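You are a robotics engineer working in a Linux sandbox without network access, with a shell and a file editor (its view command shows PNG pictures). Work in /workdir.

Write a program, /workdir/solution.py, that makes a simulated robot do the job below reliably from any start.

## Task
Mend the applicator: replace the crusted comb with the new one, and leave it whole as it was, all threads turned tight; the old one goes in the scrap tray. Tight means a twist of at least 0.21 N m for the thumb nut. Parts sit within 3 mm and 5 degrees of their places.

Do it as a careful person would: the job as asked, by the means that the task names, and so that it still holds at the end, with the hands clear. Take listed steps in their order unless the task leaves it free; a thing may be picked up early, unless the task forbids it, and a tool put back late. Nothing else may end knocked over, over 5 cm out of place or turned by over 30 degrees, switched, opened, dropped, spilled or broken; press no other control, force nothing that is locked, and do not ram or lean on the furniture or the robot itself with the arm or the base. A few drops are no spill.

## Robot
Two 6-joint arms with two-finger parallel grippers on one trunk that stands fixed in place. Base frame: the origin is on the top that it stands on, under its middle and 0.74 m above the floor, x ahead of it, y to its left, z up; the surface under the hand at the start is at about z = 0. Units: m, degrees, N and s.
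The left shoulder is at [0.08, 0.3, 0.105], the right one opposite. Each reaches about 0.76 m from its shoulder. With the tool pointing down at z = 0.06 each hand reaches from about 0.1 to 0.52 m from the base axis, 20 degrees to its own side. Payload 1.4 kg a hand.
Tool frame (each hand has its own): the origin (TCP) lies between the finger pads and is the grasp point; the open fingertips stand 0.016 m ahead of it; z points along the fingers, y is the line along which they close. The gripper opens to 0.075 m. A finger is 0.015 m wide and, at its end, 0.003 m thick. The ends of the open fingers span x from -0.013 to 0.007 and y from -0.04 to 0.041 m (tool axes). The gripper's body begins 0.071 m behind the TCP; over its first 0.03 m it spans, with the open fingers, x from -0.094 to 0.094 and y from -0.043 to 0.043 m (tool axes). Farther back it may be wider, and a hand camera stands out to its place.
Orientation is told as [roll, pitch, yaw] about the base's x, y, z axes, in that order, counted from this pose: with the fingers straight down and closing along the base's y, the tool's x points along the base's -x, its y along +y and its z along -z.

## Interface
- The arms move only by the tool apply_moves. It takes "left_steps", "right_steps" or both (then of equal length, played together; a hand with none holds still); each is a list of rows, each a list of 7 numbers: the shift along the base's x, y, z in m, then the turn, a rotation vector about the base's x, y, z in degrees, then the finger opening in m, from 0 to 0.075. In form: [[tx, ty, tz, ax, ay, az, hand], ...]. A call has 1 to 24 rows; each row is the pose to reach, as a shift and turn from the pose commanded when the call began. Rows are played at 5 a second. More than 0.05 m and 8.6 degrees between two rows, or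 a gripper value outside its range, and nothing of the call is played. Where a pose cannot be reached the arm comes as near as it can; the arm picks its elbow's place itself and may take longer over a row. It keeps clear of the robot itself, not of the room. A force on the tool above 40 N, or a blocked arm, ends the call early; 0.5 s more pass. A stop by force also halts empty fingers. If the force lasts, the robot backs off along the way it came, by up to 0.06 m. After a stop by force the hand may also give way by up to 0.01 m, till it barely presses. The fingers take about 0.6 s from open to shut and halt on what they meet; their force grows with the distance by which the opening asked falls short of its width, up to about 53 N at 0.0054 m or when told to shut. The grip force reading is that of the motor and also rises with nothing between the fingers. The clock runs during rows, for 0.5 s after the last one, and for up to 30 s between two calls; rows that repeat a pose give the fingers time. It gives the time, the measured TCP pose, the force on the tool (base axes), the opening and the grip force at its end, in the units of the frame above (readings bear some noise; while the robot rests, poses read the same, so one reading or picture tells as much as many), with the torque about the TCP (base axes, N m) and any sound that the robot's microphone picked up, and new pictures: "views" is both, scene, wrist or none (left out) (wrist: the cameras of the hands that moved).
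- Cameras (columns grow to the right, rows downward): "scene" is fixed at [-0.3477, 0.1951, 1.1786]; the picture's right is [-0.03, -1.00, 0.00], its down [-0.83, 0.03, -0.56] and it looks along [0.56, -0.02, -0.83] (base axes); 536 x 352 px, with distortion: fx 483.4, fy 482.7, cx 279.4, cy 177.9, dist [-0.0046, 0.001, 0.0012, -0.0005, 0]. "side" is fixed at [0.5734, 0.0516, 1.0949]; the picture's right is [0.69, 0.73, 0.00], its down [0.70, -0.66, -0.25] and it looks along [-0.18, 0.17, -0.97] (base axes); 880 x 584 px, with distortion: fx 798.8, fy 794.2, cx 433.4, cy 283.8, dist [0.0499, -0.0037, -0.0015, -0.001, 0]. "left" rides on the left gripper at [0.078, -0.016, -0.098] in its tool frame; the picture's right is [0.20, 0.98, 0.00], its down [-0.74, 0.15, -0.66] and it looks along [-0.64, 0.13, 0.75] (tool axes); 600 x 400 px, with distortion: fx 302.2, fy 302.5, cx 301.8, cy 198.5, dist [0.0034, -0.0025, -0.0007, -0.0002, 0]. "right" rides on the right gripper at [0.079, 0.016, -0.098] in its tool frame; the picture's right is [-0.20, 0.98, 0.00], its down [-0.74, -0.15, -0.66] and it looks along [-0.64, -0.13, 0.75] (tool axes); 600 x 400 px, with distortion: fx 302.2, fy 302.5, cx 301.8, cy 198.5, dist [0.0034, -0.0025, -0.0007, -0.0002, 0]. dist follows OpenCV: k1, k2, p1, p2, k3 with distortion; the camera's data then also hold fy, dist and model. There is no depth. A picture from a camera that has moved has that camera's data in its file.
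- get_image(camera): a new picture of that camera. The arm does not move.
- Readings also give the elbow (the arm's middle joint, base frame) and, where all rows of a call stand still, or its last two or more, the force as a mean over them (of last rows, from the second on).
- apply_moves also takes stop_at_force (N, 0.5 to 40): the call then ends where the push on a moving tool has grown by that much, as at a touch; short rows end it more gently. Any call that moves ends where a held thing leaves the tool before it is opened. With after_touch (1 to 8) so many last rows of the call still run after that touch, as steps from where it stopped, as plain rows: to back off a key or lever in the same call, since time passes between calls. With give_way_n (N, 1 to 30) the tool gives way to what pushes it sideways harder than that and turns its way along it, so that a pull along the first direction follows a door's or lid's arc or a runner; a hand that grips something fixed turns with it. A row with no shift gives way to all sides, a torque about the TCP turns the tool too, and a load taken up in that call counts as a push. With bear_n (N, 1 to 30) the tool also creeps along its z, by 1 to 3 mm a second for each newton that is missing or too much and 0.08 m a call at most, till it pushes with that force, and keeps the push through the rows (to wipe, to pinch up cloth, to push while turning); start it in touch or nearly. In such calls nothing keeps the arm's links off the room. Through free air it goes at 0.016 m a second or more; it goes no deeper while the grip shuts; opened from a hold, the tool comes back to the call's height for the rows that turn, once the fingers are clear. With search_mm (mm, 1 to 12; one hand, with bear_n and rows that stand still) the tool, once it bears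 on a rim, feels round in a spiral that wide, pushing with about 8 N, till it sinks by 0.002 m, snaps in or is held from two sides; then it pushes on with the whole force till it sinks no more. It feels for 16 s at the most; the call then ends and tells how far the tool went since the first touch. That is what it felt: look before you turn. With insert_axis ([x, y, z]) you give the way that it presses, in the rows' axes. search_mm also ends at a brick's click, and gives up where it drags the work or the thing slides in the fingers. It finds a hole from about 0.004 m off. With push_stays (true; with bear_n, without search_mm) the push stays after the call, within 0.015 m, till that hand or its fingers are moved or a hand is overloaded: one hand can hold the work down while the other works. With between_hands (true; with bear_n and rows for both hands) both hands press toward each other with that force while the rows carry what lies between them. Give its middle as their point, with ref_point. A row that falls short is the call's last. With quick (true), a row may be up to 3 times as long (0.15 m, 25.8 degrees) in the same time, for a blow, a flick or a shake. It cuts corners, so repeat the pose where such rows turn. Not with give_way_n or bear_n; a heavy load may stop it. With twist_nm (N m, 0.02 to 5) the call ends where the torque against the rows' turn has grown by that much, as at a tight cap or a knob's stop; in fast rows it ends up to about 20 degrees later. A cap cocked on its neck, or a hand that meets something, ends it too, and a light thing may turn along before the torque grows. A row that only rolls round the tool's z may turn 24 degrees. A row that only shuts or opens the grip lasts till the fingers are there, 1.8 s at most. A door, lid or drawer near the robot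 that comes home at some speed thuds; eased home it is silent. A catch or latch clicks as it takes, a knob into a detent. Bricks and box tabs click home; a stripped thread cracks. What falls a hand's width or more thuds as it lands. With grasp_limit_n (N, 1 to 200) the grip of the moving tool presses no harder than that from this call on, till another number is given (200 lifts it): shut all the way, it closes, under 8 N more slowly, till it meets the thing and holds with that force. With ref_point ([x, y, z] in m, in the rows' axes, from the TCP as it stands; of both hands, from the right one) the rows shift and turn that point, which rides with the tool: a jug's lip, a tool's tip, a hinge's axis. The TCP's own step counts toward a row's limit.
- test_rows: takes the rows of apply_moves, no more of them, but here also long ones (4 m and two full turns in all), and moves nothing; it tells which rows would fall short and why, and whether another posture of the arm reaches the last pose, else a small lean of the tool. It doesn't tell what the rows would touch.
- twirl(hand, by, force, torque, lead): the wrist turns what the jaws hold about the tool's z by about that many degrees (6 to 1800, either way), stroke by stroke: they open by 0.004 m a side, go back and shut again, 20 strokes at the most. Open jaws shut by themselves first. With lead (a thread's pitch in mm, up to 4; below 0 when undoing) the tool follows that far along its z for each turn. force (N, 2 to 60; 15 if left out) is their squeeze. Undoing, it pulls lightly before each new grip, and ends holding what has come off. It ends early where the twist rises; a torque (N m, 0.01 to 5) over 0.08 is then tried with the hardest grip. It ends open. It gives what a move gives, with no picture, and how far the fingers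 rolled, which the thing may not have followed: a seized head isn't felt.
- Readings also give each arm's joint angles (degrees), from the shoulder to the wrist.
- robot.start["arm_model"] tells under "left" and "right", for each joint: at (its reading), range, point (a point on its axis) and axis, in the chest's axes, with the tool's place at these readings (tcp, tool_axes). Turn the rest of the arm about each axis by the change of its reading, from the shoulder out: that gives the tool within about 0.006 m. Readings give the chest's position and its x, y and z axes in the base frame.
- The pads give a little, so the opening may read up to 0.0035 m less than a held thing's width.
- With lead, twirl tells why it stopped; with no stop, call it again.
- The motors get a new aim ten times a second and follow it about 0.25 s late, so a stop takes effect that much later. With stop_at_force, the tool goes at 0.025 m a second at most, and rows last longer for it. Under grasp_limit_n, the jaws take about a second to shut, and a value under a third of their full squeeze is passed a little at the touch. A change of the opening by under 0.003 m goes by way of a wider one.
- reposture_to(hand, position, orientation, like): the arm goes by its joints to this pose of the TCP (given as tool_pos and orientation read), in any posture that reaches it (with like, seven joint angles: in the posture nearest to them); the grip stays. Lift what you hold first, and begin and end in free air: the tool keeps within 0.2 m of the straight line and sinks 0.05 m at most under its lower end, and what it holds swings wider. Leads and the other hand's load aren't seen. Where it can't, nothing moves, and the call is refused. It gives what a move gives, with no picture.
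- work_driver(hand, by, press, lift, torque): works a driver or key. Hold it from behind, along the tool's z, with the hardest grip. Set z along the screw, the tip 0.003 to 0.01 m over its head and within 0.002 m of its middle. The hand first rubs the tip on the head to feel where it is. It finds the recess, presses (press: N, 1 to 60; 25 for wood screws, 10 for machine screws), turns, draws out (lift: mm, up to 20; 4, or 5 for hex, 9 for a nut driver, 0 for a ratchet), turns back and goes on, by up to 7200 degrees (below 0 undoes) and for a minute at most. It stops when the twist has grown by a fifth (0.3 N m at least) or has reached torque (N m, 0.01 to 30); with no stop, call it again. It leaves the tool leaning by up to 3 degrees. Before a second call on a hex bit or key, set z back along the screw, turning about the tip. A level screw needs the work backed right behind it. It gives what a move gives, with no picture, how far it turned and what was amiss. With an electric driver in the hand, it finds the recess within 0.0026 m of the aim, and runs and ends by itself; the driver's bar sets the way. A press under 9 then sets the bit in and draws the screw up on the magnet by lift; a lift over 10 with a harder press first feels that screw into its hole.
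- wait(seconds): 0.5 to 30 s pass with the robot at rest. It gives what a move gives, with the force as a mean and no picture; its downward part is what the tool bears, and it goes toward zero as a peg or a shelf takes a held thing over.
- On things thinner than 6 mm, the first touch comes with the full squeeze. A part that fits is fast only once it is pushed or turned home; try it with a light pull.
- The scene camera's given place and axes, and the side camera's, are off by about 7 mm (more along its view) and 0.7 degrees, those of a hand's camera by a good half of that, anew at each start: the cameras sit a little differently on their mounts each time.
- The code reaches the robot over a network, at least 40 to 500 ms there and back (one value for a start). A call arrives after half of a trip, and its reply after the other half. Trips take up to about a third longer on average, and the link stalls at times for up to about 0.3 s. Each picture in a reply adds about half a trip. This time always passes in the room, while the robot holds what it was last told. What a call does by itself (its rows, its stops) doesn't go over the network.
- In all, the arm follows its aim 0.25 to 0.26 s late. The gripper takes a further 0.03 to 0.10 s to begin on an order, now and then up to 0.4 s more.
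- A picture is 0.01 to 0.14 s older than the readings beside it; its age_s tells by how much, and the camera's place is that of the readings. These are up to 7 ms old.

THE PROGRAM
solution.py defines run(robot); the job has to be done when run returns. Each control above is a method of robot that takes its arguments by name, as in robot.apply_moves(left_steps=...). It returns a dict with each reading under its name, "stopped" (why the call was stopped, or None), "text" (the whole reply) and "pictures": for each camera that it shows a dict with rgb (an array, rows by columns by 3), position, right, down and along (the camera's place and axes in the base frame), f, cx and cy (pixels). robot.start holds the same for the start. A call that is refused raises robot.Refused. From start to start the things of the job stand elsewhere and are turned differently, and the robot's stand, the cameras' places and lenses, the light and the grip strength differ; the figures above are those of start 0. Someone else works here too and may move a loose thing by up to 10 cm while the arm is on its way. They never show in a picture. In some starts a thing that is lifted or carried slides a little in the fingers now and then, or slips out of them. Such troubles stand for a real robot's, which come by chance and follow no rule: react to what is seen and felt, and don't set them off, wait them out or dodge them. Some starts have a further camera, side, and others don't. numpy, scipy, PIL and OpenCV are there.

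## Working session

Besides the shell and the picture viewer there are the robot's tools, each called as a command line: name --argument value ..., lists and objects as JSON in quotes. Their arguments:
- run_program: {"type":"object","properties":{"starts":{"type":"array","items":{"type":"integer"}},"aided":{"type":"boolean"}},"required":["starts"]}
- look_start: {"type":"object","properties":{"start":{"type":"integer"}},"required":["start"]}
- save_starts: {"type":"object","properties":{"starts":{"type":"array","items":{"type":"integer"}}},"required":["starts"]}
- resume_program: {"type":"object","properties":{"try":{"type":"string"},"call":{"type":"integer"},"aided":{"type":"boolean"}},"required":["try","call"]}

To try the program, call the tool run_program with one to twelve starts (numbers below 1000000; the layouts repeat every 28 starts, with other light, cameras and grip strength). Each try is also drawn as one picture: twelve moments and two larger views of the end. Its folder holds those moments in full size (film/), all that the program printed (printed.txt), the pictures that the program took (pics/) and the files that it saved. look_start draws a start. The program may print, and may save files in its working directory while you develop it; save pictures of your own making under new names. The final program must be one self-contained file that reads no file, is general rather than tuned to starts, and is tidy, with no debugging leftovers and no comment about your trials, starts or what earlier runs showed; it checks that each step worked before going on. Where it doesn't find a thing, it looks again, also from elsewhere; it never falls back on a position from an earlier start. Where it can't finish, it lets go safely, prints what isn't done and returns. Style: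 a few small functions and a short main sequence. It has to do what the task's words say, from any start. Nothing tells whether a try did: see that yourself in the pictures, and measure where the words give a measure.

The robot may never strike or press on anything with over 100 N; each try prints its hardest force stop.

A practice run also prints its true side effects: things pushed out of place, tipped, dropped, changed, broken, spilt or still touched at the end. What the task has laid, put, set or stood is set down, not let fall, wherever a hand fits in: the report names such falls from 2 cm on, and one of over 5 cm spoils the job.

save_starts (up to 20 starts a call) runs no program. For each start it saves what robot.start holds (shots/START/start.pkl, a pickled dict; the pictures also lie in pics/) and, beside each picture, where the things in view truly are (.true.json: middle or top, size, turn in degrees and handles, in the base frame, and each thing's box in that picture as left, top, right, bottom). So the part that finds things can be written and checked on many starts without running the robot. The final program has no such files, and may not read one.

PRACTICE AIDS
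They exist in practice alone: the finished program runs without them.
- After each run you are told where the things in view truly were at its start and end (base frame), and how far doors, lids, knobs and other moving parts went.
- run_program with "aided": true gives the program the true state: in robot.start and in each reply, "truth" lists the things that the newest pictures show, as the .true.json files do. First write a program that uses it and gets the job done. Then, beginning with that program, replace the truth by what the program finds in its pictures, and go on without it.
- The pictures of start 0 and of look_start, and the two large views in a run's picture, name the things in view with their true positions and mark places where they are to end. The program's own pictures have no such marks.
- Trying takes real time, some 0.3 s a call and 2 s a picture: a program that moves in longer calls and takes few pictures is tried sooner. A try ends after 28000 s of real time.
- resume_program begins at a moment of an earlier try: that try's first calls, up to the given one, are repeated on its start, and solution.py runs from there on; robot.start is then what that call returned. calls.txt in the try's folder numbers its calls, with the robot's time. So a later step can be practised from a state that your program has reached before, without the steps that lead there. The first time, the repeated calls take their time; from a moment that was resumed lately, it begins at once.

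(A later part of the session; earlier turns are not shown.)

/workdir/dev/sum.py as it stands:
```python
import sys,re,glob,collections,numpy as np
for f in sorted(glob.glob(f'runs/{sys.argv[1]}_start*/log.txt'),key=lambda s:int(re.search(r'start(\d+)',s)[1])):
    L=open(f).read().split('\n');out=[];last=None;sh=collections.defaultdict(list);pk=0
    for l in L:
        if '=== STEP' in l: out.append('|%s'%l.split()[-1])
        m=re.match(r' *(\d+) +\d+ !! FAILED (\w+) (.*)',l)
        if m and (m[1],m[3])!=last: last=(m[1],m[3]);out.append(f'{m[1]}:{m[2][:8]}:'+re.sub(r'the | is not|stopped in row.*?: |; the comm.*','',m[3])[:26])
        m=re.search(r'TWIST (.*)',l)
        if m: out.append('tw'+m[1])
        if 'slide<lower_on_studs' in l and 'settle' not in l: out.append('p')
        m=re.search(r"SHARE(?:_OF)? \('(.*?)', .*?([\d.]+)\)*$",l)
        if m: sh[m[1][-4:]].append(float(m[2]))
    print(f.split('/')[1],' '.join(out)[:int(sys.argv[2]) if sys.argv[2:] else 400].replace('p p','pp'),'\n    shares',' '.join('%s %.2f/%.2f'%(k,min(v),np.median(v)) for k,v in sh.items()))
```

```bash
cd /workdir && cat src/a_core.py
```

```text
"""Mend the applicator: nuts and bar off, crusted comb into the tray, new comb, bar and nuts on.

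Things are spotted by their colour, then placed exactly by fitting their edges in a hand camera's
picture. The same fit learns how far the arm and its camera lie from what the readings say.
Lengths are in mm and angles in degrees; poses are 4x4 matrices.
"""
from contextlib import suppress
from functools import partial
from itertools import accumulate, chain, product, repeat
from operator import itemgetter

import cv2
import numpy as np
from numpy.linalg import inv, norm
from scipy.spatial.distance import cdist
from scipy.spatial.transform import Rotation

RANDOM = np.random.default_rng(0)


class Failed(Exception):
    """A step did not work."""


# ---------------------------------------------------------------- poses

def pose(shift=(0, 0, 0), turn=(0, 0, 0)):
    """Poses from shifts and rotation vectors."""
    shift, turn = np.broadcast_arrays(np.asarray(shift, float), np.radians(turn))
    T = np.zeros(shift.shape[:-1] + (4, 4))
    T[..., :3, :3] = Rotation.from_rotvec(turn.reshape(-1, 3).copy()).as_matrix().reshape(*turn.shape, 3)
    T[..., :3, 3], T[..., 3, 3] = shift, 1
    return T


def flat(x=0, y=0, z=0, yaw=0):
    """Level poses."""
    x, y, z, yaw = np.broadcast_arrays(x, y, z, yaw)
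    return pose(np.stack([x, y, z], -1), yaw[..., None] * [0, 0, 1])


def rolled(angles):
    return pose(turn=np.multiply.outer(angles, (1, 0, 0)))


def pitched(angles):
    return pose(turn=np.multiply.outer(angles, (0, 1, 0)))


def yaw_of(T):
    return np.degrees(np.arctan2(T[..., 1, 0], T[..., 0, 0]))


def tilt_of(T):
    return np.degrees(np.arccos(T[..., 2, 2].clip(-1, 1)))


def gap(a, b):
    """The shift and the turn that take pose b to pose a."""
    shift, R = (a - b)[..., :3, 3], a[..., :3, :3] @ b[..., :3, :3].swapaxes(-1, -2)
    turn = Rotation.from_matrix(R.reshape(-1, 3, 3)).as_rotvec().reshape(shift.shape)
    return np.concatenate([shift, np.degrees(turn)], -1)


def nudged(T, by):
    """Poses shifted, and turned about their own origin: the reverse of gap."""
    return pose(T[..., :3, 3] + by[..., :3], by[..., 3:]) @ pose(-T[..., :3, 3]) @ T


def moved(T, points):
    return points @ T[..., :3, :3].swapaxes(-1, -2) + T[..., None, :3, 3]


def grid(*axes):
    return np.array(list(product(*axes)), float)


DOWN = pitched(180)
HALF_TURNS = pose(turn=[(0, 0, 0), (0, 0, 180), (0, 180, 0), (180, 0, 0)])
ATTITUDES = np.concatenate([flat(yaw=np.arange(count) * 360 / count) @ pitched(30 * i)
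                            for i, count in enumerate((1, 6, 10, 12, 10, 6, 1))])


# ---------------------------------------------------------------- shapes

def line(a, b, spacing=4):
    """Samples of an edge: rows of point and direction."""
    along = np.subtract(b, a)
    count = max(1, round(norm(along) / spacing))
    return np.c_[a + np.outer((np.arange(count) + .5) / count, along), np.tile(along / norm(along), (count, 1))]


def ring(x, y, z, radius):
    a = np.linspace(0, 2 * np.pi, int(12 + 2.5 * radius), endpoint=False)
    return np.c_[x + radius * np.cos(a), y + radius * np.sin(a), z + 0 * a, -np.sin(a), np.cos(a), 0 * a]


def patch(x, y0, y1, z):
    return grid(np.linspace(-x, x, 9), np.linspace(y0, y1, 4), [z])


def border(x, y0, y1, z):
    return np.r_[grid(np.linspace(-x, x, 9), (y0, y1), [z]), grid((-x, x), np.linspace(y0, y1, 7)[1:-1], [z])]


class Shape:
    """Boxes (two corners), upright rods (x, y, foot, top, radius), further edges, and colour marks.

    Its echo is a shift after which many of its edges match again.
    """

    def __init__(self, boxes=(), rods=(), edges=(), marks=(), creased=True, echo=0):
        self.boxes, self.rods, self.marks, self.echo = np.reshape(boxes, (-1, 2, 3)).astype(float), rods, marks, echo
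        self.edges = np.vstack([np.zeros((0, 6)), *edges, *(self.box_edges() if creased else ())])
        self.blocks = np.reshape([*self.boxes, *([(x - r, y - r, a), (x + r, y + r, b)] for x, y, a, b, r in rods)],
                                 (-1, 2, 3))
        self.points = self.outline((0, 0, 999))[:, :3]
        self.middle = (self.points.min(0) + self.points.max(0)) / 2

    def box_edges(self):
        """Those edges of the boxes that are creases of the whole shape."""
        for box, axis, i, j in product(self.boxes, range(3), range(2), range(2)):
            samples = line(*(box[np.roll([k, i, j], axis), range(3)] for k in range(2)))
            around = (samples[:, None, :3] + np.roll(grid([.01], (-.1, .1), (-.1, .1)), axis, 1))[:, :, None]
            filled = ((around > self.boxes[:, 0]) & (around < self.boxes[:, 1])).all(-1).any(-1)
            yield samples[filled.sum(1) % 2 == 1]

    def outline(self, eye):
        edges = [self.edges]
        for x, y, foot, top, r in self.rods:
            edges += [ring(x, y, foot, r), ring(x, y, top, r)]
            way = complex(eye[0] - x, eye[1] - y)
            for sign in (-1, 1):
                side = complex(x, y) + r * np.exp(1j * (np.angle(way) + sign * np.arccos(r / max(r, abs(way)))))
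                edges.append(line((side.real, side.imag, foot), (side.real, side.imag, top), 2))
        return np.vstack(edges)

    def hides(self, points, eye, margin=-.15):
        ray, hidden = eye - points + 1e-9, np.zeros(points.shape[:-1], bool)
        for low, high in self.boxes:
            a, b = (low - margin - points) / ray, (high + margin - points) / ray
            hidden |= np.minimum(a, b).max(-1).clip(0) < np.maximum(a, b).min(-1).clip(None, 1)
        for x, y, foot, top, r in self.rods:
            enter, leave = np.sort([(z - points[..., 2]) / ray[..., 2] for z in (foot - margin, top + margin)], 0).clip(0, 1)
            start, way = points[..., :2] - (x, y), ray[..., :2]
            nearest = np.clip(-(start * way).sum(-1) / (way * way).sum(-1), enter, leave)
            hidden |= (enter < leave) & (norm(start + nearest[..., None] * way, axis=-1) < r + margin)
        return hidden

    def grounded(self, poses):
        """These poses, raised or lowered till the shape just touches the table."""
        return flat(z=-moved(poses, self.points)[..., 2].min(-1)) @ poses

    def distance(self, points):
        outside = abs(points[..., None, :] - self.blocks.mean(1)) - np.ptp(self.blocks, axis=1) / 2
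        return (norm(outside.clip(0), axis=-1) + outside.max(-1).clip(None, 0)).min(-1)


# Every origin is at the foot, midway between the holes; x runs along the part, y toward the comb's rib.
STUDS, STUD_TOP, PITCH, TOOTH = (-70, 70), 84, 1.25, 20
COMB_SEAT, BAR_SEAT, NUT_SEAT, THREAD_END = 55, 60, 72, 79
BODY = Shape(
    boxes=[((-135, -30, 0), (135, 44.3, 7.6)), ((-109.6, -22, 7.6), (109.6, 35.7, 54.8))],
    rods=[(x, 0, COMB_SEAT, STUD_TOP - .8, 3.75) for x in STUDS],
    edges=[ring(x, y, 11.7, 4.8) for x in (-123, 123) for y in (-17.5, 31.6)] + [ring(x, 0, STUD_TOP, 3) for x in STUDS],
    marks=[('brass', .5, np.r_[ring(-70, 0, 88, 9), ring(70, 0, 88, 9)][::4, :3]),
           ('brass', .1, grid((-4, 4), (48, 58), [32])), ('dark', .2, patch(45, -6, 6, 72)),
           ('table', -.8, patch(118, -26, 32, 30)), ('table', .3, border(160, -70, 70, 25)),
           ('brass', -.6, grid((-100, -40, -20, 20, 40, 100), (-12, 12), [88]))])
FITTING = Shape(rods=[(0, 0, 45, 65, 10)])
COMB = Shape(
    boxes=[((-105, -34.8, 0), (105, 33.7, 4.8)), ((-103, 24, 0), (103, 33.7, 22)),
           *(((x - 5, -46, 0), (x + 5, -34, 4.8)) for x in range(-100, 101, TOOTH))],
    edges=[ring(x, 0, 4.8, 5) for x in STUDS], echo=(TOOTH, 0, 0),
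    marks=[('own', .8, patch(100, -32, 30, 7)), ('own', -.8, border(114, -52, 44, 10)),
           ('table', .2, border(120, -60, 55, 8))])
BAR = Shape(
    boxes=[((-104.7, -12.85, 0), (104.7, 12.85, 11.85))], edges=[ring(x, 0, 11.85, 5) for x in STUDS],
    marks=[('own', .7, patch(100, -9, 9, 8)), ('own', -.6, border(114, -24, 24, 6)),
           ('table', .3, border(118, -28, 28, 6))])
NUT = Shape(
    rods=[(0, 0, 6.9, 17.8, 14.35), (0, 0, 0, 6.9, 8)], edges=[ring(0, 0, z, 4.4) for z in (0, 17.8)], echo=(0, 0, 5),
    marks=[('own', .8, ring(0, 0, 14, 10)[::2, :3]), ('own', -.8, ring(0, 0, 12, 22)[::4, :3]),
           ('table', .2, ring(0, 0, 10, 27)[::5, :3])])
TRAY_FLOOR = 4
TRAY = Shape(
    boxes=[((-135, -70, 0), (135, 70, TRAY_FLOOR)), *(((-135, y, 0), (135, y + 3, 30)) for y in (-70, 67)),
           *(((x, -70, 0), (x + 3, 70, 30)) for x in (-135, 132))],
    edges=[line(*(np.array(ends) * (sign, sign, 1))) for sign in (-1, 1) for z in (1, 30)
           for ends in ([(-120, 70, z), (120, 70, z)], [(135, -55, z), (135, 55, z)])], creased=False,
    marks=[('own', .9, patch(126, -62, 62, 17)), ('own', -.8, border(146, -82, 82, 17)),
           ('table', -.8, patch(126, -62, 62, 17)), ('table', .1, border(160, -95, 95, 15))])
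BOARD = pose((0, -96, 2), (62, 0, 0))
DRAWINGS = np.vstack([line(*ends, 14)[:, :3] for ends in (
    ((-38, 228, 0), (30, 212, 0)), ((-38, 217, 0), (30, 201, 0)), ((-42, 86, 0), (26, 68, 0)),
    ((95, 75, 0), (165, 75, 0)), ((95, 53, 0), (165, 53, 0)))])
LEAFLET = Shape(
    boxes=[((-210, z * .53 - 96, z), (210, 96 - z * .2, z + 27)) for z in range(0, 265, 27)],
    marks=[('orange', .4, moved(BOARD, DRAWINGS)), ('own', .2, moved(BOARD, patch(170, 40, 260, 0))),
           ('own', .4, moved(BOARD, border(202, 8, 289, 0))), ('own', -.3, moved(BOARD, border(220, -10, 307, 0))),
           ('table', -.8, moved(BOARD, patch(202, 8, 289, 0))), ('table', .2, moved(BOARD, patch(200, -25, -8, 0)))])

# The outlines of the left hand's shut fingers as its camera sees them, in tool axes; the right hand mirrors them.
FINGERS = (np.array([[-10.04, -24.54, -61.67], [5.73, -24.86, -61.41], [5.77, -24.79, -53.61], [5.64, -7.29, -11.48],
                     [5.34, -2.39, 16.81], [2.98, -.1, 18.62], [-11.94, .36, 9.53], [-55.28, -2.36, -39.51]]),
           np.array([[-46.23, 2.16, -29.42], [-7.05, .11, 14.83], [4.61, .43, 16.3], [5.97, 2.64, 15.68],
                     [6.12, 7.32, -11.58], [5.68, 23.18, -48.25], [4.21, 24.9, -67.68]]))


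# ---------------------------------------------------------------- pictures

# Bounds on log(red / green), log(blue / green) and log(green / the table's green).
COLOURS = {'table': ((-9, -.19), (-.25, .25), (-9, 9)), 'orange': ((.3, 9), (-9, -.24), (-.7, 9)),
           'red': ((.3, 9), (-.25, .3), (-9, 9)), 'brass': ((-.22, .33), (-9, -.18), (-9, 9)),
           'white': ((-.17, .15), (-.2, .15), (.15, 9)), 'dark': ((-.19, .15), (-.15, .2), (-9, -.05)),
           'grey': ((-.17, .35), (-.35, .12), (-.25, .5))}


class View:
    """An undistorted picture with its camera's pose, its colours and its gradients."""

    def __init__(self, picture):
        self.pose = pose(1000 * np.array(picture['position']))
        self.pose[:3, :3] = np.transpose([picture['right'], picture['down'], picture['along']])
        self.focal = np.array([picture['f'], picture.get('fy', picture['f'])])
        self.centre = np.array([picture['cx'], picture['cy']])
        lens = np.vstack([np.c_[np.diag(self.focal), self.centre], [0, 0, 1]])
        rgb = cv2.undistort(np.float32(picture['rgb']), lens, np.array(picture.get('dist', [0] * 5), float))
        smooth = cv2.GaussianBlur(16 * np.sqrt(rgb + 10), (0, 0), .8)
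        self.gradients = [cv2.Sobel(smooth, cv2.CV_32F, *order) / 8 for order in ((1, 0), (0, 1))]
        red, green, blue = cv2.split(2 * np.log(smooth))
        tones = red - green, blue - green, green - np.median(green[red - green <= max(-.2, (red - green).min())])
        self.colours = {name: np.prod([(np.minimum(tone - low, high - tone) / .1 + .5).clip(0, 1)
                                       for tone, (low, high) in zip(tones, bounds)], 0)
                        for name, bounds in COLOURS.items()}
        self.open = np.pad(np.ones(np.subtract(red.shape, 6), np.uint8), 3)

    def pixels(self, points):
        return points[..., :2] / points[..., 2:].clip(1) * self.focal + self.centre

    def index(self, pixels):
        rows, columns = self.open.shape
        return (pixels[..., 1] + .5).clip(0, rows - 1).astype(int), (pixels[..., 0] + .5).clip(0, columns - 1).astype(int)

    def far_points(self, step):
        """A grid of points far out along the lines of sight."""
        across = (np.indices(self.open.shape[::-1]).T[::step, ::step] + step / 2 - self.centre) / self.focal
        return moved(self.pose, 2000 * np.insert(across, 2, 1, -1))

    def colour_at(self, colour, points, unseen=0):
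        at = self.index(self.pixels(moved(inv(self.pose), points)))
        return np.where(self.open[at], self.colours[colour][at], unseen)

    def share_of(self, colour, points):
        """The share of this colour among those of the points that are in the picture."""
        return np.nanmean([1, *self.colour_at(colour, points, np.nan)])

    def likeness(self, thing, poses):
        """How well the colours agree with the thing lying at each of these poses: about 1 at best."""
        return sum(weight * self.colour_at(thing.colour if colour == 'own' else colour, moved(poses, points), .35).mean(-1)
                   for colour, weight, points in thing.shape.marks)

    def edge_strength(self, pixels, normals):
        """How sharply the colour changes across these normals (one for each row of pixels)."""
        gx, gy = (cv2.remap(g, np.float32(pixels), None, cv2.INTER_LINEAR) for g in self.gradients)
        nx, ny = np.float32(normals).T[..., None, None]
        return (norm(gx * nx + gy * ny, axis=-1) - norm(gx * ny - gy * nx, axis=-1)).clip(0) * self.open[self.index(pixels)]

    def nearest_edges(self, pixels, normals, reach):
        """How far along each normal the likeliest edge lies, and how clear it is."""
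        steps = np.arange(-reach, reach + .01, .25)
        strength = self.edge_strength(pixels[:, None] + steps[:, None] * normals[:, None], normals)
        strength = cv2.GaussianBlur(strength, (9, 1), 1.5)
        peaks = strength[:, 1:-1] * (strength[:, 1:-1] >= strength[:, :-2]) * (strength[:, 1:-1] > strength[:, 2:])
        best = (peaks / (peaks + 4) * np.exp(-1.4 * (steps[1:-1] / reach) ** 2)).argmax(1)
        peak = peaks[range(len(best)), best]
        return steps[1:-1][best], peak ** 2 / (peak ** 2 + 9)


# ---------------------------------------------------------------- what is known

class Belief:
    """Corrections to all poses, six numbers for each, with their joint covariance."""

    def __init__(self):
        self.mean, self.cov = np.zeros(0), np.zeros((0, 0))

    def add(self, doubt):
        self.mean, self.cov = np.pad(self.mean, (0, 6)), np.pad(self.cov, (0, 6))
        slot = slice(len(self.mean) - 6, len(self.mean))
        self.loosen(slot, doubt)
        return slot

    def loosen(self, slot, doubt):
        self.cov[slot, slot] += np.diag(np.square(doubt) + np.full(6, 1e-6))

    def forget(self, slot, doubt):
        self.mean[slot] = self.cov[slot] = self.cov[:, slot] = 0
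        self.loosen(slot, doubt)

    def state(self):
        return self.mean.copy(), self.cov.copy()

    def restore(self, state):
        self.mean, self.cov = map(np.copy, state)


class Thing:
    """A shape at an uncertain pose, on the table (no parent), on another thing, or in a hand."""

    def __init__(self, belief, name, shape=None, colour=None, seat=None):
        self.belief, self.name, self.shape, self.colour = belief, name, shape, colour
        self.slot, self.seat = belief.add(0), seat
        self.parent = self.rest = self.doubt = self.grip = None

    def put(self, parent, rest, doubt):
        self.parent, self.rest, self.doubt = parent, rest, doubt
        self.belief.forget(self.slot, doubt)
        return self

    def local(self, state=None):
        own = (self.belief.mean if state is None else state)[..., self.slot]
        return self.rest @ pose(own[..., :3], own[..., 3:])

    def pose(self, state=None):
        return self.parent.pose(state) @ self.local(state) if self.parent else self.local(state)

    def points(self):
        return moved(self.pose(), self.shape.points)

    def middle(self):
        return moved(self.pose(), self.shape.middle[None])[0]

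    def hides(self, points, eye, margin=-.15):
        to_own = inv(self.pose())
        return self.shape.hides(moved(to_own, points), moved(to_own, eye[None])[0], margin)


class EdgeFit:
    """Fits the edges of some things to a hand camera's picture, within what the belief allows."""
    NOISE = 2.

    def __init__(self, view, camera, things, blockers):
        self.view, self.camera, self.things, self.blockers = view, camera, things, blockers
        self.belief = camera.belief
        self.prior = inv(self.belief.cov)

    def visible(self, state):
        camera, edges = self.camera.pose(state), []
        blockers = [(other.shape, inv(other.pose(state)) @ camera) for other in self.blockers]
        for thing in self.things:
            T = inv(camera) @ thing.pose(state)
            outline = thing.shape.outline(inv(T)[:3, 3])
            points = moved(T, outline[:, :3])
            shown = (points[:, 2] > 20) & (self.view.open[self.view.index(self.view.pixels(points))] > 0)
            for shape, eye in blockers:
                shown &= ~shape.hides(moved(eye, points), eye[:3, 3])
            edges.append(outline[shown])
        return edges

    def project(self, edges, states, along=0.):
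        to_camera = inv(self.camera.pose(states))
        return np.concatenate([self.view.pixels(moved(to_camera @ thing.pose(states), e[:, :3] + along * e[:, 3:]))
                               for thing, e in zip(self.things, edges)], -2)

    def normals(self, edges, state):
        tangents = self.project(edges, state, .1) - self.project(edges, state)
        return tangents[:, ::-1] * [-1, 1] / (norm(tangents, axis=1, keepdims=True) + 1e-12)

    def guesses(self, count=8):
        """The believed state, and the best of many drawn around it."""
        mean, root = self.belief.mean, np.linalg.cholesky(self.belief.cov)
        edges = self.visible(mean)
        edges = [e[::1 + sum(map(len, edges)) // 250] for e in edges]
        if sum(map(len, edges)) < 12:
            return [mean]
        normals = self.normals(edges, mean)

        def scores(draws):
            strength = self.view.edge_strength(self.project(edges, mean + draws @ root.T).swapaxes(0, 1), normals)
            return (strength / (strength + 4)).mean(0)
        draws = RANDOM.normal(0, RANDOM.uniform(.1, 1.8, (5000, 1)), (5000, len(mean)))
        spread = self.project(edges, mean + draws[:50] @ root.T).std(0).mean()
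        if spread < 2:
            return [mean]
        draws = draws[:int(60 * spread ** 2)]
        draws = draws[np.argsort(-scores(draws))[:3 * count]]
        for pixels in (4, 2):
            near = draws[:, None] + RANDOM.normal(0, min(.5, pixels / spread), (len(draws), 40, len(mean)))
            near[:, 0] = draws
            score = scores(near.reshape(-1, len(mean))).reshape(len(draws), -1)
            draws = near[range(len(draws)), score.argmax(1)]
        return [mean, *(mean + draws[np.argsort(-score.max(1))[:min(count, int(spread / 2))]] @ root.T)]

    def refine(self, state):
        """An iterated Kalman update from this guess: its merit, the share of edges met, mean and covariance."""
        for reach in (7, 5, 3, 2, 2):
            edges = self.visible(state)
            if sum(map(len, edges)) < 12:
                return -np.inf, 0, None, None
            normals = self.normals(edges, state)
            pixels = self.project(edges, state + 1e-3 * np.eye(len(state) + 1, len(state), -1))
            slopes = ((pixels[1:] - pixels[0]) * normals).sum(-1).T / 1e-3
            offsets, clearness = self.view.nearest_edges(pixels[0], normals, reach)
            misses = offsets
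            for _ in range(4):
                weights = clearness / (1 + (4 * misses / reach) ** 2) / self.NOISE ** 2
                information = self.prior + slopes.T * weights @ slopes
                step = np.linalg.solve(information, slopes.T @ (weights * offsets) + self.prior @ (self.belief.mean - state))
                misses = offsets - slopes @ step
            state = state + step
        met, change = clearness * np.exp(-misses ** 2), state - self.belief.mean
        as_seen = self.view.pose @ inv(self.camera.pose(state))
        likeness = sum(self.view.likeness(thing, as_seen @ thing.pose(state)) for thing in self.things if thing.colour)
        return (met - .3).sum() + 30 * likeness - change @ self.prior @ change / 2, met.mean(), state, inv(information)

    def best(self):
        """The best of all guesses, refined, and of its echoes."""
        best = max(map(self.refine, self.guesses()), key=itemgetter(0))
        for thing in self.things:
            echo = np.zeros(len(self.prior))
            echo[thing.slot][:3] = thing.shape.echo
            if best[1] and 0 < echo @ self.prior @ echo < 60:
                best = max(best, self.refine(best[2] + echo), self.refine(best[2] - echo), key=itemgetter(0))
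        return best

    def share(self):
        return self.refine(self.belief.mean)[1]

    def apply(self):
        """Takes the best fit into the belief if it meets enough of the edges. Gives its merit, or else 0."""
        merit, share, mean, cov = self.best()
        if share < .42:
            return 0
        self.belief.restore((mean, (cov + cov.T) / 2))
        return max(merit, .1)
```

```bash
cd /workdir && cat src/b_arm.py; cat dev/x2.py; ./build.sh dev/x2.py; timeout 500 bash dev/fakes.sh 0 5
```

```text
# ---------------------------------------------------------------- arms

WIDE, LIMB, REACH = 75, 42, 620  # the gripper's full opening; the radius of the arm's links; how far it gets


class Arm:
    """One arm. It truly stands where its joints, each off by an unknown angle, put it, give or take some slop."""
    JOINTS, SLOP = [0, 1, 3, 4, 5, 6], [3, 3, 4, .5, .5, .5]
    FINGER_SPHERES = ((3, 1.5, 13.5, 2.5), (-6, 1.5, 12.5, 2.5), (2, 2.5, 4, 4), (-13, 2.5, 3, 4), (0, 3, -11, 6),
                      (-12, 3, -12, 6), (-24, 3, -12, 6), (0, 8, -28, 7.5), (-4, 12, -48, 14), (-25, 6, -48, 26))

    def __init__(self, robot, side, belief):
        self.robot, self.side, self.belief, self.held, self.opening = robot, side, belief, None, WIDE
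        self.mirror = np.array([1, 1 if side == 'left' else -1, 1])
        model, chest = robot.start['arm_model'][side], pose(1000 * np.array(robot.start['chest position']))
        chest[:3, :3] = np.transpose(robot.start['chest axes'])
        self.home, limits, pivots, axes = (np.array(model[k])[self.JOINTS] for k in ('at', 'range', 'point', 'axis'))
        self.low, self.high = limits[:, 0] + [3, 3, 26, 2, 3, 6], limits[:, 1] - [3, 3, 10, 2, 3, 6]
        self.pivots, self.axes = moved(chest, 1000 * pivots), axes @ chest[:3, :3].T
        self.tool = chest @ pose(1000 * np.array(model['tcp']),
                                 Rotation.from_matrix(np.transpose(model['tool_axes'])).as_rotvec(degrees=True))
        self.levers = np.radians(np.cross(self.axes, self.tool[:3, 3] - self.pivots))
        self.offsets, self.slop = belief.add([.4, .7, .7, 2.5, 2.5, 2.5]), belief.add(self.SLOP)
        self.note(robot.start)
        self.aim = self.seen_at = self.read
        self.camera = Thing(belief, 'camera').put(self, inv(self.read) @ View(robot.start['pictures'][side]).pose,
                                                  [2.5, 2.5, 5, .3, .3, .3])
        outline = [line(a, b, 2) for finger in self.fingers(WIDE) for a, b in zip(finger, finger[1:])]
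        self.jaws = Thing(belief, 'fingers', Shape(edges=outline)).put(self, pose(), 0)
        self.parked = self.raised(40, 230, -40)

    def note(self, reply):
        self.reply, self.width, self.torque = reply, 1000 * reply[self.side + '_opening'], reply[self.side + '_moment'][2]
        turn = Rotation.from_euler('xyz', reply[self.side + '_orientation'], degrees=True).as_rotvec(degrees=True)
        self.read = pose(1000 * np.array(reply[self.side + '_tool_pos']), turn) @ DOWN
        self.q = np.array(reply[self.side + '_joint angles'])[self.JOINTS]
        slopes = self.slopes(self.q)
        self.q += np.linalg.solve(slopes @ slopes.T + .1 * np.eye(6), slopes @ gap(self.read, self.reading(self.q)))

    def links(self, q):
        turns = pose(self.pivots, self.axes * (q - self.home)[..., None]) @ pose(-self.pivots)
        return np.stack(list(accumulate(np.moveaxis(turns, -3, 0), np.matmul)), -3)

    def reading(self, q):
        return self.links(q)[..., -1, :, :] @ self.tool

    def slopes(self, q):
        links = self.links(q)
        axes = (links[..., :3, :3] @ self.axes[..., None])[..., 0]
        levers = (links[..., -1:, :, :] @ self.tool)[..., :3, 3] - moved(links, self.pivots[:, None])[..., 0, :]
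        return np.concatenate([np.radians(np.cross(axes, levers)), axes], -1)

    def pose(self, state=None, q=None):
        """The tool's true pose."""
        state = self.belief.mean if state is None else state
        offsets, slop = state[..., self.offsets], state[..., self.slop]
        tool = self.reading((self.q if q is None else q) + offsets)
        return pose(slop[..., :3] - offsets @ self.levers) @ tool @ pose(turn=slop[..., 3:])

    def solve(self, goals):
        """Joint angles for these true poses. Where one is out of reach, the tool leans to get there."""
        def bearing(T):
            return np.degrees(np.arctan2(T[..., 1, 3] - self.pivots[0, 1], T[..., 0, 3] - self.pivots[0, 0]))
        swing = bearing(goals) - bearing(self.tool)
        q = np.zeros(swing.shape + (6,)) + self.home
        q[..., 0] += swing * self.axes[0, 2]
        q[..., 5] = (q[..., 5] + (yaw_of(goals) - yaw_of(self.tool) - swing) * np.sign(self.axes[5, 2]) + 180) % 360 - 180
        weights = np.array([1, 1, 1, .4, .4, 3])
        for _ in range(14):
            q = q.clip(self.low, self.high)
            slopes, miss = self.slopes(q) * weights, gap(goals, self.pose(q=q)) * weights
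            for _ in range(3):
                step = np.linalg.solve(slopes @ slopes.swapaxes(-1, -2) + .01 * np.eye(6), slopes @ miss[..., None])[..., 0]
                slopes = slopes * ~((q <= self.low) & (step < 0) | (q >= self.high) & (step > 0))[..., None]
            q = q + step / (abs(step).max(-1, keepdims=True) / 20).clip(1)
        return q.clip(self.low, self.high)

    def raised(self, bearing, reach, yaw):
        """Joint angles that hold the hand high over the table; the angles count outward."""
        bearing, yaw = bearing * self.mirror[1], yaw * self.mirror[1]
        return self.solve(flat(*self.pivots[0, :2], yaw=bearing) @ flat(reach, 0, 230, yaw - bearing) @ DOWN)

    def fingers(self, opening):
        return [(finger + [0, sign * opening / 2, 0]) * self.mirror for finger, sign in zip(FINGERS, (-1, 1))]

    def spheres(self, q, opening, load=None):
        """Centres and radii of spheres that cover the arm beyond its shoulder, the hand and its load."""
        pivots = moved(self.links(q), self.pivots[:, None])[..., 0, :]
        limbs = np.stack([np.interp([1.6, 2, 2.3, 2.6, 3, 4, 5], range(6), row) for row in np.eye(6)], 1) @ pivots
        hand = [(86, -16 * self.mirror[1], -100, 35), *grid((-70, -20), (-42, 0, 42), [-98], [30]),
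                *((x, sign * (opening / 2 + y), z, r) for sign in (-1, 1) for x, y, z, r in self.FINGER_SPHERES)]
        if load:
            hand += [(*point, 1) for point in moved(load.local(), load.shape.points[::16])]
        hand = np.array(hand)
        return np.concatenate([limbs, moved(self.pose(q=q), hand[:, :3])], -2), np.r_[[LIMB] * 7, hand[:, 3]]

    def view(self, picture=None):
        """A picture from the hand's camera, with the hand itself masked out."""
        view = View(picture or self.robot.get_image(camera=self.side)['pictures'][self.side])
        way, self.seen_at = gap(self.read, self.seen_at), self.read
        self.belief.loosen(self.slop, (.5 + norm(way) / 120) * np.array([1, 1, 1, .25, .25, .25]))
        if self.width > WIDE - 1:
            EdgeFit(view, self.camera, [self.jaws], []).apply()
        hand = np.zeros_like(view.open)
        hand[int(.79 * len(hand)):] = 1
        for finger in self.fingers(self.width):
            cv2.fillPoly(hand, [np.int32(view.pixels(moved(inv(self.camera.local()), finger)))], 1)
        view.open[cv2.dilate(hand, np.ones((11, 11))) > 0] = 0
        view.pose = self.camera.pose()
        return view

    def send(self, call, aims, openings):
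        rows = np.c_[gap(aims, self.aim), openings] / [1000, 1000, 1000, 1, 1, 1, 1000]
        try:
            return call(**{self.side + '_steps': rows.tolist()})
        except self.robot.Refused as refusal:
            raise Failed(f'a move was refused: {refusal}')

    def may_take(self, q, opening=WIDE):
        """Whether the robot, by its own measure, keeps clear of its body with the arm at these joint angles."""
        verdict = self.send(self.robot.test_rows, self.reading(np.linspace(self.q, q, 10)), [opening] * 10)['text']
        return "robot's body" not in verdict or 'last pose' not in verdict

    def play(self, aims, openings=None):
        """Goes through these poses, given as they will be read."""
        openings = np.broadcast_to(self.opening if openings is None else openings, len(aims))
        for part in np.array_split(np.arange(len(aims)), -(-len(aims) // 24)):
            self.note(self.send(self.robot.apply_moves, np.array(aims)[part], openings[part]))
            self.aim, self.opening = aims[part[-1]], openings[part[-1]]
            if self.reply['stopped'] or any(key.startswith(self.side + ' hand') for key in self.reply):
                self.aim = self.read
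                raise Failed(self.reply['stopped'] or 'the arm fell short')

    def follow(self, path, pace=30, opening=None):
        """Goes along a path of joint angles, by about this many mm a row."""
        fine = np.stack([np.interp(np.linspace(0, len(path) - 1, 2000), range(len(path)), q) for q in np.transpose(path)], 1)
        aims = self.reading(fine)
        aims = nudged(aims, np.linspace(gap(self.aim, aims[0]), 0, len(aims)))
        steps = gap(aims[1:], aims[:-1])
        rows = np.cumsum(np.maximum(norm(steps[:, :3], axis=1) / pace, norm(steps[:, 3:], axis=1) / 7.5) + 1e-9)
        ends = np.linspace(0, rows[-1], int(rows[-1]) + 2)[1:]
        self.play(aims[1 + np.searchsorted(rows, ends).clip(None, len(rows) - 1)], opening)

    def slide(self, goal, pace=15, opening=None):
        """Goes straight to a true pose."""
        way = np.linspace(0, gap(goal, self.pose()), 5)[1:]
        self.follow([self.q, *self.solve(nudged(self.pose(), way))], pace, opening)

    def rise(self, height, pace=15):
        self.slide(flat(z=height) @ self.pose(), pace)

    def allow_for(self, miss):
        """From now on, leads every aim by most of what the arm has just missed one by."""
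        lead = .6 * miss.clip(-4, 4)
        self.aim = nudged(self.aim, lead)
        return lead

    def settle(self, goal, within=1.5):
        """Goes to a true pose, and makes up for what friction and load leave over, unless something is in the way."""
        self.slide(goal)
        start, lead = self.read, 0
        for _ in range(5):
            miss = gap(self.read, self.reading(self.solve(goal)))
            if norm(miss * [1, 1, .5, .5, .5, 1]) < within:
                return
            lead += self.allow_for(miss)
            self.slide(goal)
        if norm(lead) > 4 + 2 * norm(gap(self.read, start)):
            self.aim = nudged(self.aim, -lead)

    def grip(self, opening):
        self.play([self.aim], opening)
def steps(job):
    return [(job.take_off, t) for t in (*job.nuts, job.bar)] + [(job.scrap, job.old)] + [(job.put_on, t) for t in (job.new, job.bar, *job.nuts[::-1])]
def main(job, first):
    if not first: job.survey(); job.see_to(job.lay_ready, job.new)
    for k, step in enumerate(steps(job), 1):
        if k >= first: checkpoint(job, k); log('=== STEP', k); job.see_to(*step)
    job.travel(job.busy, job.busy.parked)
17 s 379 MB start 0: set_downs 4 right 0 
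21 s 368 MB start 5: set_downs 5 right 12 
```

run_program --starts '[155,156,157,158,159,160,161,162,163,164]'

```text
start 155: the program ran to its end; ended at 884 s after 501 calls; force stops 0; side effects: none; picture: runs/042_start155/film.png
truly, at the start (base frame, m): new comb middle [0.279, 0.329, 0.011], turned -143.0 degrees; clamp bar middle [0.368, 0.127, 0.066], turned -135.0 degrees; thumb nut middle [0.417, 0.177, 0.081], turned -135.0 degrees; thumb nut middle [0.318, 0.078, 0.081], turned -135.0 degrees; crusted comb middle [0.363, 0.132, 0.066], turned -135.0 degrees; comb scrap top [0.583, 0.364, 0.004], turned -135.0 degrees; duct tape middle [0.262, -0.474, 0.024], turned -135.0 degrees; scrap tray middle [0.583, 0.364, 0.015], turned -135.0 degrees; applicator leaflet middle [0.519, -0.155, 0.133], turned -138.0 degrees
truly, at the end (base frame, m): new comb middle [0.364, 0.131, 0.066], turned -135.0 degrees; clamp bar middle [0.368, 0.126, 0.066], turned -135.0 degrees; thumb nut middle [0.417, 0.177, 0.081], turned -77.0 degrees; thumb nut middle [0.318, 0.078, 0.081], turned -38.0 degrees; crusted comb middle [0.584, 0.366, 0.015], turned 45.0 degrees; comb scrap top [0.583, 0.364, 0.004], turned -135.0 degrees; duct tape middle [0.262, -0.474, 0.024], turned -135.0 degrees; applicator leaflet middle [0.519, -0.155, 0.133], turned -138.0 degrees; scrap tray middle [0.583, 0.364, 0.015], turned -135.0 degrees

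start 156: the program ran to its end; ended at 820 s after 484 calls; force stops 0; side effects: none; picture: runs/042_start156/film.png
truly, at the start (base frame, m): new comb middle [0.134, -0.115, 0.011], turned 93.0 degrees; clamp bar middle [0.32, 0.2, 0.066], turned -90.0 degrees; thumb nut middle [0.32, 0.27, 0.081], turned -90.0 degrees; thumb nut middle [0.32, 0.13, 0.081], turned -90.0 degrees; crusted comb middle [0.314, 0.2, 0.066], turned -90.0 degrees; comb scrap top [0.305, 0.52, 0.004], turned -90.0 degrees; applicator leaflet middle [0.603, 0.127, 0.133], turned -88.0 degrees; scrap tray middle [0.305, 0.52, 0.015], turned -90.0 degrees; duct tape middle [0.67, -0.3, 0.024], turned -90.0 degrees
truly, at the end (base frame, m): new comb middle [0.315, 0.199, 0.066], turned -90.0 degrees; clamp bar middle [0.321, 0.199, 0.066], turned -90.0 degrees; thumb nut middle [0.32, 0.27, 0.081], turned -24.0 degrees; thumb nut middle [0.32, 0.13, 0.081], turned -22.0 degrees; crusted comb middle [0.311, 0.525, 0.015], turned -89.0 degrees; comb scrap top [0.305, 0.52, 0.004], turned -90.0 degrees; scrap tray middle [0.305, 0.52, 0.015], turned -90.0 degrees; duct tape middle [0.67, -0.3, 0.024], turned -90.0 degrees

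start 157: the program ran to its end; ended at 835 s after 510 calls; force stops 0; side effects: none; picture: runs/042_start157/film.png
truly, at the start (base frame, m): new comb middle [0.131, -0.044, 0.011], turned -128.0 degrees; clamp bar middle [0.368, 0.127, 0.066], turned -135.0 degrees; thumb nut middle [0.417, 0.177, 0.081], turned -135.0 degrees; thumb nut middle [0.318, 0.078, 0.081], turned -135.0 degrees; crusted comb middle [0.363, 0.132, 0.066], turned -135.0 degrees; comb scrap top [0.583, 0.364, 0.004], turned -135.0 degrees; scrap tray middle [0.583, 0.364, 0.015], turned -135.0 degrees; duct tape middle [0.262, -0.474, 0.024], turned -135.0 degrees; applicator leaflet middle [0.56, -0.017, 0.133], turned -132.0 degrees
truly, at the end (base frame, m): new comb middle [0.363, 0.13, 0.066], turned -135.0 degrees; clamp bar middle [0.367, 0.127, 0.066], turned -135.0 degrees; thumb nut middle [0.417, 0.177, 0.081], turned -176.0 degrees; thumb nut middle [0.318, 0.078, 0.081], turned -26.0 degrees; crusted comb middle [0.587, 0.358, 0.015], turned 44.0 degrees; comb scrap top [0.583, 0.364, 0.004], turned -135.0 degrees; duct tape middle [0.262, -0.474, 0.024], turned -135.0 degrees; applicator leaflet middle [0.56, -0.017, 0.133], turned -132.0 degrees; scrap tray middle [0.583, 0.364, 0.015], turned -135.0 degrees

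start 158: the program ran to its end; ended at 764 s after 499 calls; force stops 0; side effects: none; picture: runs/042_start158/film.png
truly, at the start (base frame, m): new comb middle [0.211, 0.227, 0.011], turned 50.0 degrees; clamp bar middle [0.368, 0.127, 0.066], turned -135.0 degrees; thumb nut middle [0.417, 0.177, 0.081], turned -135.0 degrees; thumb nut middle [0.318, 0.078, 0.081], turned -135.0 degrees; crusted comb middle [0.363, 0.132, 0.066], turned -135.0 degrees; comb scrap top [0.583, 0.364, 0.004], turned -135.0 degrees; duct tape middle [0.262, -0.474, 0.024], turned -135.0 degrees; scrap tray middle [0.583, 0.364, 0.015], turned -135.0 degrees; applicator leaflet middle [0.493, -0.13, 0.133], turned -126.0 degrees
truly, at the end (base frame, m): new comb middle [0.364, 0.131, 0.066], turned -135.0 degrees; clamp bar middle [0.368, 0.127, 0.066], turned -135.0 degrees; thumb nut middle [0.417, 0.177, 0.081], turned 152.0 degrees; thumb nut middle [0.318, 0.078, 0.081], turned -63.0 degrees; crusted comb middle [0.582, 0.355, 0.015], turned 44.0 degrees; comb scrap top [0.583, 0.364, 0.004], turned -135.0 degrees; duct tape middle [0.262, -0.474, 0.024], turned -135.0 degrees; applicator leaflet middle [0.493, -0.13, 0.133], turned -126.0 degrees; scrap tray middle [0.583, 0.364, 0.015], turned -135.0 degrees

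start 159: the program ran to its end; ended at 890 s after 585 calls; force stops 0; side effects: none; picture: runs/042_start159/film.png
truly, at the start (base frame, m): new comb middle [0.215, -0.131, 0.011], turned -6.0 degrees; clamp bar middle [0.368, 0.127, 0.066], turned -135.0 degrees; thumb nut middle [0.417, 0.177, 0.081], turned -135.0 degrees; thumb nut middle [0.318, 0.078, 0.081], turned -135.0 degrees; crusted comb middle [0.363, 0.132, 0.066], turned -135.0 degrees; comb scrap top [0.583, 0.364, 0.004], turned -135.0 degrees; scrap tray middle [0.583, 0.364, 0.015], turned -135.0 degrees; applicator leaflet middle [0.618, -0.073, 0.133], turned -129.0 degrees; duct tape middle [0.262, -0.474, 0.024], turned -135.0 degrees
truly, at the end (base frame, m): new comb middle [0.363, 0.131, 0.066], turned -135.0 degrees; clamp bar middle [0.367, 0.127, 0.066], turned -135.0 degrees; thumb nut middle [0.417, 0.177, 0.081], turned -129.0 degrees; thumb nut middle [0.318, 0.078, 0.081], turned -74.0 degrees; crusted comb middle [0.588, 0.36, 0.015], turned 45.0 degrees; comb scrap top [0.583, 0.364, 0.004], turned -135.0 degrees; applicator leaflet middle [0.618, -0.073, 0.133], turned -129.0 degrees; duct tape middle [0.262, -0.474, 0.024], turned -135.0 degrees; scrap tray middle [0.583, 0.364, 0.015], turned -135.0 degrees

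start 160: the program ran to its end; ended at 741 s after 471 calls; force stops 0; side effects: none; picture: runs/042_start160/film.png
truly, at the start (base frame, m): new comb middle [0.197, -0.042, 0.011], turned 59.0 degrees; clamp bar middle [0.27, 0.25, 0.066], turned -90.0 degrees; thumb nut middle [0.27, 0.32, 0.081], turned -90.0 degrees; thumb nut middle [0.27, 0.18, 0.081], turned -90.0 degrees; crusted comb middle [0.264, 0.25, 0.066], turned -90.0 degrees; comb scrap top [0.255, 0.57, 0.004], turned -90.0 degrees; applicator leaflet middle [0.484, 0.273, 0.133], turned -88.0 degrees; duct tape middle [0.62, -0.25, 0.024], turned -90.0 degrees; scrap tray middle [0.255, 0.57, 0.015], turned -90.0 degrees
truly, at the end (base frame, m): new comb middle [0.264, 0.249, 0.066], turned -89.0 degrees; clamp bar middle [0.27, 0.25, 0.066], turned -89.0 degrees; thumb nut middle [0.27, 0.32, 0.081], turned 9.0 degrees; thumb nut middle [0.27, 0.18, 0.081], turned 16.0 degrees; crusted comb middle [0.265, 0.573, 0.015], turned -89.0 degrees; comb scrap top [0.255, 0.57, 0.004], turned -90.0 degrees; duct tape middle [0.62, -0.25, 0.024], turned -90.0 degrees; scrap tray middle [0.255, 0.57, 0.015], turned -90.0 degrees; applicator leaflet middle [0.484, 0.273, 0.133], turned -88.0 degrees

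start 161: the program ran to its end; ended at 940 s after 498 calls; force stops 0; side effects: none; picture: runs/042_start161/film.png
truly, at the start (base frame, m): new comb middle [0.363, -0.249, 0.011], turned 81.0 degrees; clamp bar middle [0.27, 0.15, 0.066], turned -90.0 degrees; thumb nut middle [0.27, 0.22, 0.081], turned -90.0 degrees; thumb nut middle [0.27, 0.08, 0.081], turned -90.0 degrees; crusted comb middle [0.264, 0.15, 0.066], turned -90.0 degrees; comb scrap top [0.255, 0.47, 0.004], turned -90.0 degrees; scrap tray middle [0.255, 0.47, 0.015], turned -90.0 degrees; duct tape middle [0.62, -0.35, 0.024], turned -90.0 degrees; applicator leaflet middle [0.556, 0.101, 0.133], turned -85.0 degrees; work gloves middle [0.609, 0.598, 0.013], turned -98.0 degrees
truly, at the end (base frame, m): new comb middle [0.264, 0.151, 0.066], turned -91.0 degrees; clamp bar middle [0.27, 0.151, 0.066], turned -90.0 degrees; thumb nut middle [0.27, 0.22, 0.081], turned -32.0 degrees; thumb nut middle [0.27, 0.08, 0.081], turned -42.0 degrees; crusted comb middle [0.26, 0.462, 0.015], turned 89.0 degrees; comb scrap top [0.255, 0.47, 0.004], turned -90.0 degrees; scrap tray middle [0.255, 0.47, 0.015], turned -90.0 degrees; duct tape middle [0.62, -0.35, 0.024], turned -90.0 degrees

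start 162: the program ran to its end; ended at 712 s after 458 calls; force stops 0; side effects: none; picture: runs/042_start162/film.png
truly, at the start (base frame, m): new comb middle [0.216, -0.035, 0.011], turned 18.0 degrees; clamp bar middle [0.32, 0.2, 0.066], turned -90.0 degrees; thumb nut middle [0.32, 0.27, 0.081], turned -90.0 degrees; thumb nut middle [0.32, 0.13, 0.081], turned -90.0 degrees; crusted comb middle [0.314, 0.2, 0.066], turned -90.0 degrees; comb scrap top [0.305, 0.52, 0.004], turned -90.0 degrees; applicator leaflet middle [0.604, 0.134, 0.133], turned -82.0 degrees; scrap tray middle [0.305, 0.52, 0.015], turned -90.0 degrees; duct tape middle [0.67, -0.3, 0.024], turned -90.0 degrees
truly, at the end (base frame, m): new comb middle [0.315, 0.2, 0.066], turned -90.0 degrees; clamp bar middle [0.32, 0.201, 0.066], turned -90.0 degrees; thumb nut middle [0.32, 0.27, 0.081], turned -9.0 degrees; thumb nut middle [0.32, 0.13, 0.081], turned -65.0 degrees; crusted comb middle [0.311, 0.522, 0.015], turned 90.0 degrees; comb scrap top [0.305, 0.52, 0.004], turned -90.0 degrees; scrap tray middle [0.305, 0.52, 0.015], turned -90.0 degrees; duct tape middle [0.67, -0.3, 0.024], turned -90.0 degrees

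start 163: the program ran to its end; ended at 717 s after 474 calls; force stops 0; side effects: none; picture: runs/042_start163/film.png
truly, at the start (base frame, m): new comb middle [0.161, -0.055, 0.011], turned 22.0 degrees; clamp bar middle [0.368, 0.127, 0.066], turned -135.0 degrees; thumb nut middle [0.417, 0.177, 0.081], turned -135.0 degrees; thumb nut middle [0.318, 0.078, 0.081], turned -135.0 degrees; crusted comb middle [0.363, 0.132, 0.066], turned -135.0 degrees; comb scrap top [0.583, 0.364, 0.004], turned -135.0 degrees; duct tape middle [0.262, -0.474, 0.024], turned -135.0 degrees; scrap tray middle [0.583, 0.364, 0.015], turned -135.0 degrees; applicator leaflet middle [0.508, -0.126, 0.133], turned -127.0 degrees
truly, at the end (base frame, m): new comb middle [0.363, 0.131, 0.066], turned -135.0 degrees; clamp bar middle [0.367, 0.126, 0.066], turned -134.0 degrees; thumb nut middle [0.417, 0.177, 0.081], turned -164.0 degrees; thumb nut middle [0.318, 0.078, 0.081], turned -161.0 degrees; crusted comb middle [0.588, 0.357, 0.015], turned 44.0 degrees; comb scrap top [0.583, 0.364, 0.004], turned -135.0 degrees; duct tape middle [0.262, -0.474, 0.024], turned -135.0 degrees; applicator leaflet middle [0.508, -0.126, 0.133], turned -127.0 degrees; scrap tray middle [0.583, 0.364, 0.015], turned -135.0 degrees

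start 164: the program ran to its end; ended at 781 s after 526 calls; force stops 0; side effects: none; picture: runs/042_start164/film.png
truly, at the start (base frame, m): new comb middle [0.079, 0.109, 0.011], turned 123.0 degrees; clamp bar middle [0.297, 0.127, 0.066], turned -135.0 degrees; thumb nut middle [0.346, 0.177, 0.081], turned -135.0 degrees; thumb nut middle [0.247, 0.078, 0.081], turned -135.0 degrees; crusted comb middle [0.293, 0.132, 0.066], turned -135.0 degrees; comb scrap top [0.513, 0.364, 0.004], turned -135.0 degrees; scrap tray middle [0.513, 0.364, 0.015], turned -135.0 degrees; duct tape middle [0.191, -0.474, 0.024], turned -135.0 degrees; applicator leaflet middle [0.448, -0.072, 0.133], turned -116.0 degrees
truly, at the end (base frame, m): new comb middle [0.293, 0.13, 0.066], turned -135.0 degrees; clamp bar middle [0.297, 0.127, 0.066], turned -135.0 degrees; thumb nut middle [0.346, 0.177, 0.081], turned -166.0 degrees; thumb nut middle [0.247, 0.078, 0.081], turned -77.0 degrees; crusted comb middle [0.522, 0.363, 0.015], turned -135.0 degrees; comb scrap top [0.513, 0.364, 0.004], turned -135.0 degrees; duct tape middle [0.191, -0.474, 0.024], turned -135.0 degrees; applicator leaflet middle [0.448, -0.072, 0.133], turned -116.0 degrees; scrap tray middle [0.513, 0.364, 0.015], turned -135.0 degrees
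```

```bash
cd /workdir; python dev/sum.py 042 600 | grep -v shares
```

```text
042_start155 |1 |2 |3 |4 |5 pp p |6 211:reach_fo:clamp bar where it was pp p |7 pp p tw0.47 |8 pp p tw0.48 
042_start156 |1 |2 |3 |4 |5 pp pp p |6 pp p |7 pp p tw0.47 |8 pp p tw0.58 
042_start157 |1 |2 117:set_down:held thing left tool |3 |4 |5 pp pp pp pp pp pp |6 pp p |7 pp pp pp p tw0.59 |8 pp p tw0.45 
042_start158 |1 |2 |3 |4 |5 pp p |6 pp p |7 pp p tw0.47 |8 pp p tw0.47 
042_start159 |1 |2 |3 |4 |5 pp p |6 pp p |7 pp p tw0.54 |8 pp pp p tw0.02 tw0.06 tw0.08 tw0.04 tw0.07 tw0.02 tw-0.01 tw0.04 tw0.1 tw0.05 tw0.06 tw0.54 
042_start160 |1 |2 |3 |4 |5 pp p |6 pp p |7 pp p tw0.57 |8 pp p tw0.54 
042_start161 |1 |2 |3 |4 |5 pp p |6 pp p |7 pp p tw0.61 |8 pp p tw0.59 
042_start162 |1 |2 |3 |4 |5 pp p |6 pp p |7 pp p tw0.47 |8 pp p tw0.5 
042_start163 |1 |2 |3 |4 |5 pp p |6 pp p |7 pp p tw0.51 |8 pp p tw0.43 
042_start164 29:set_down:held thing left tool |1 |2 |3 |4 |5 pp p |6 pp p |7 pp p tw0.47 |8 pp p tw0.47 
```

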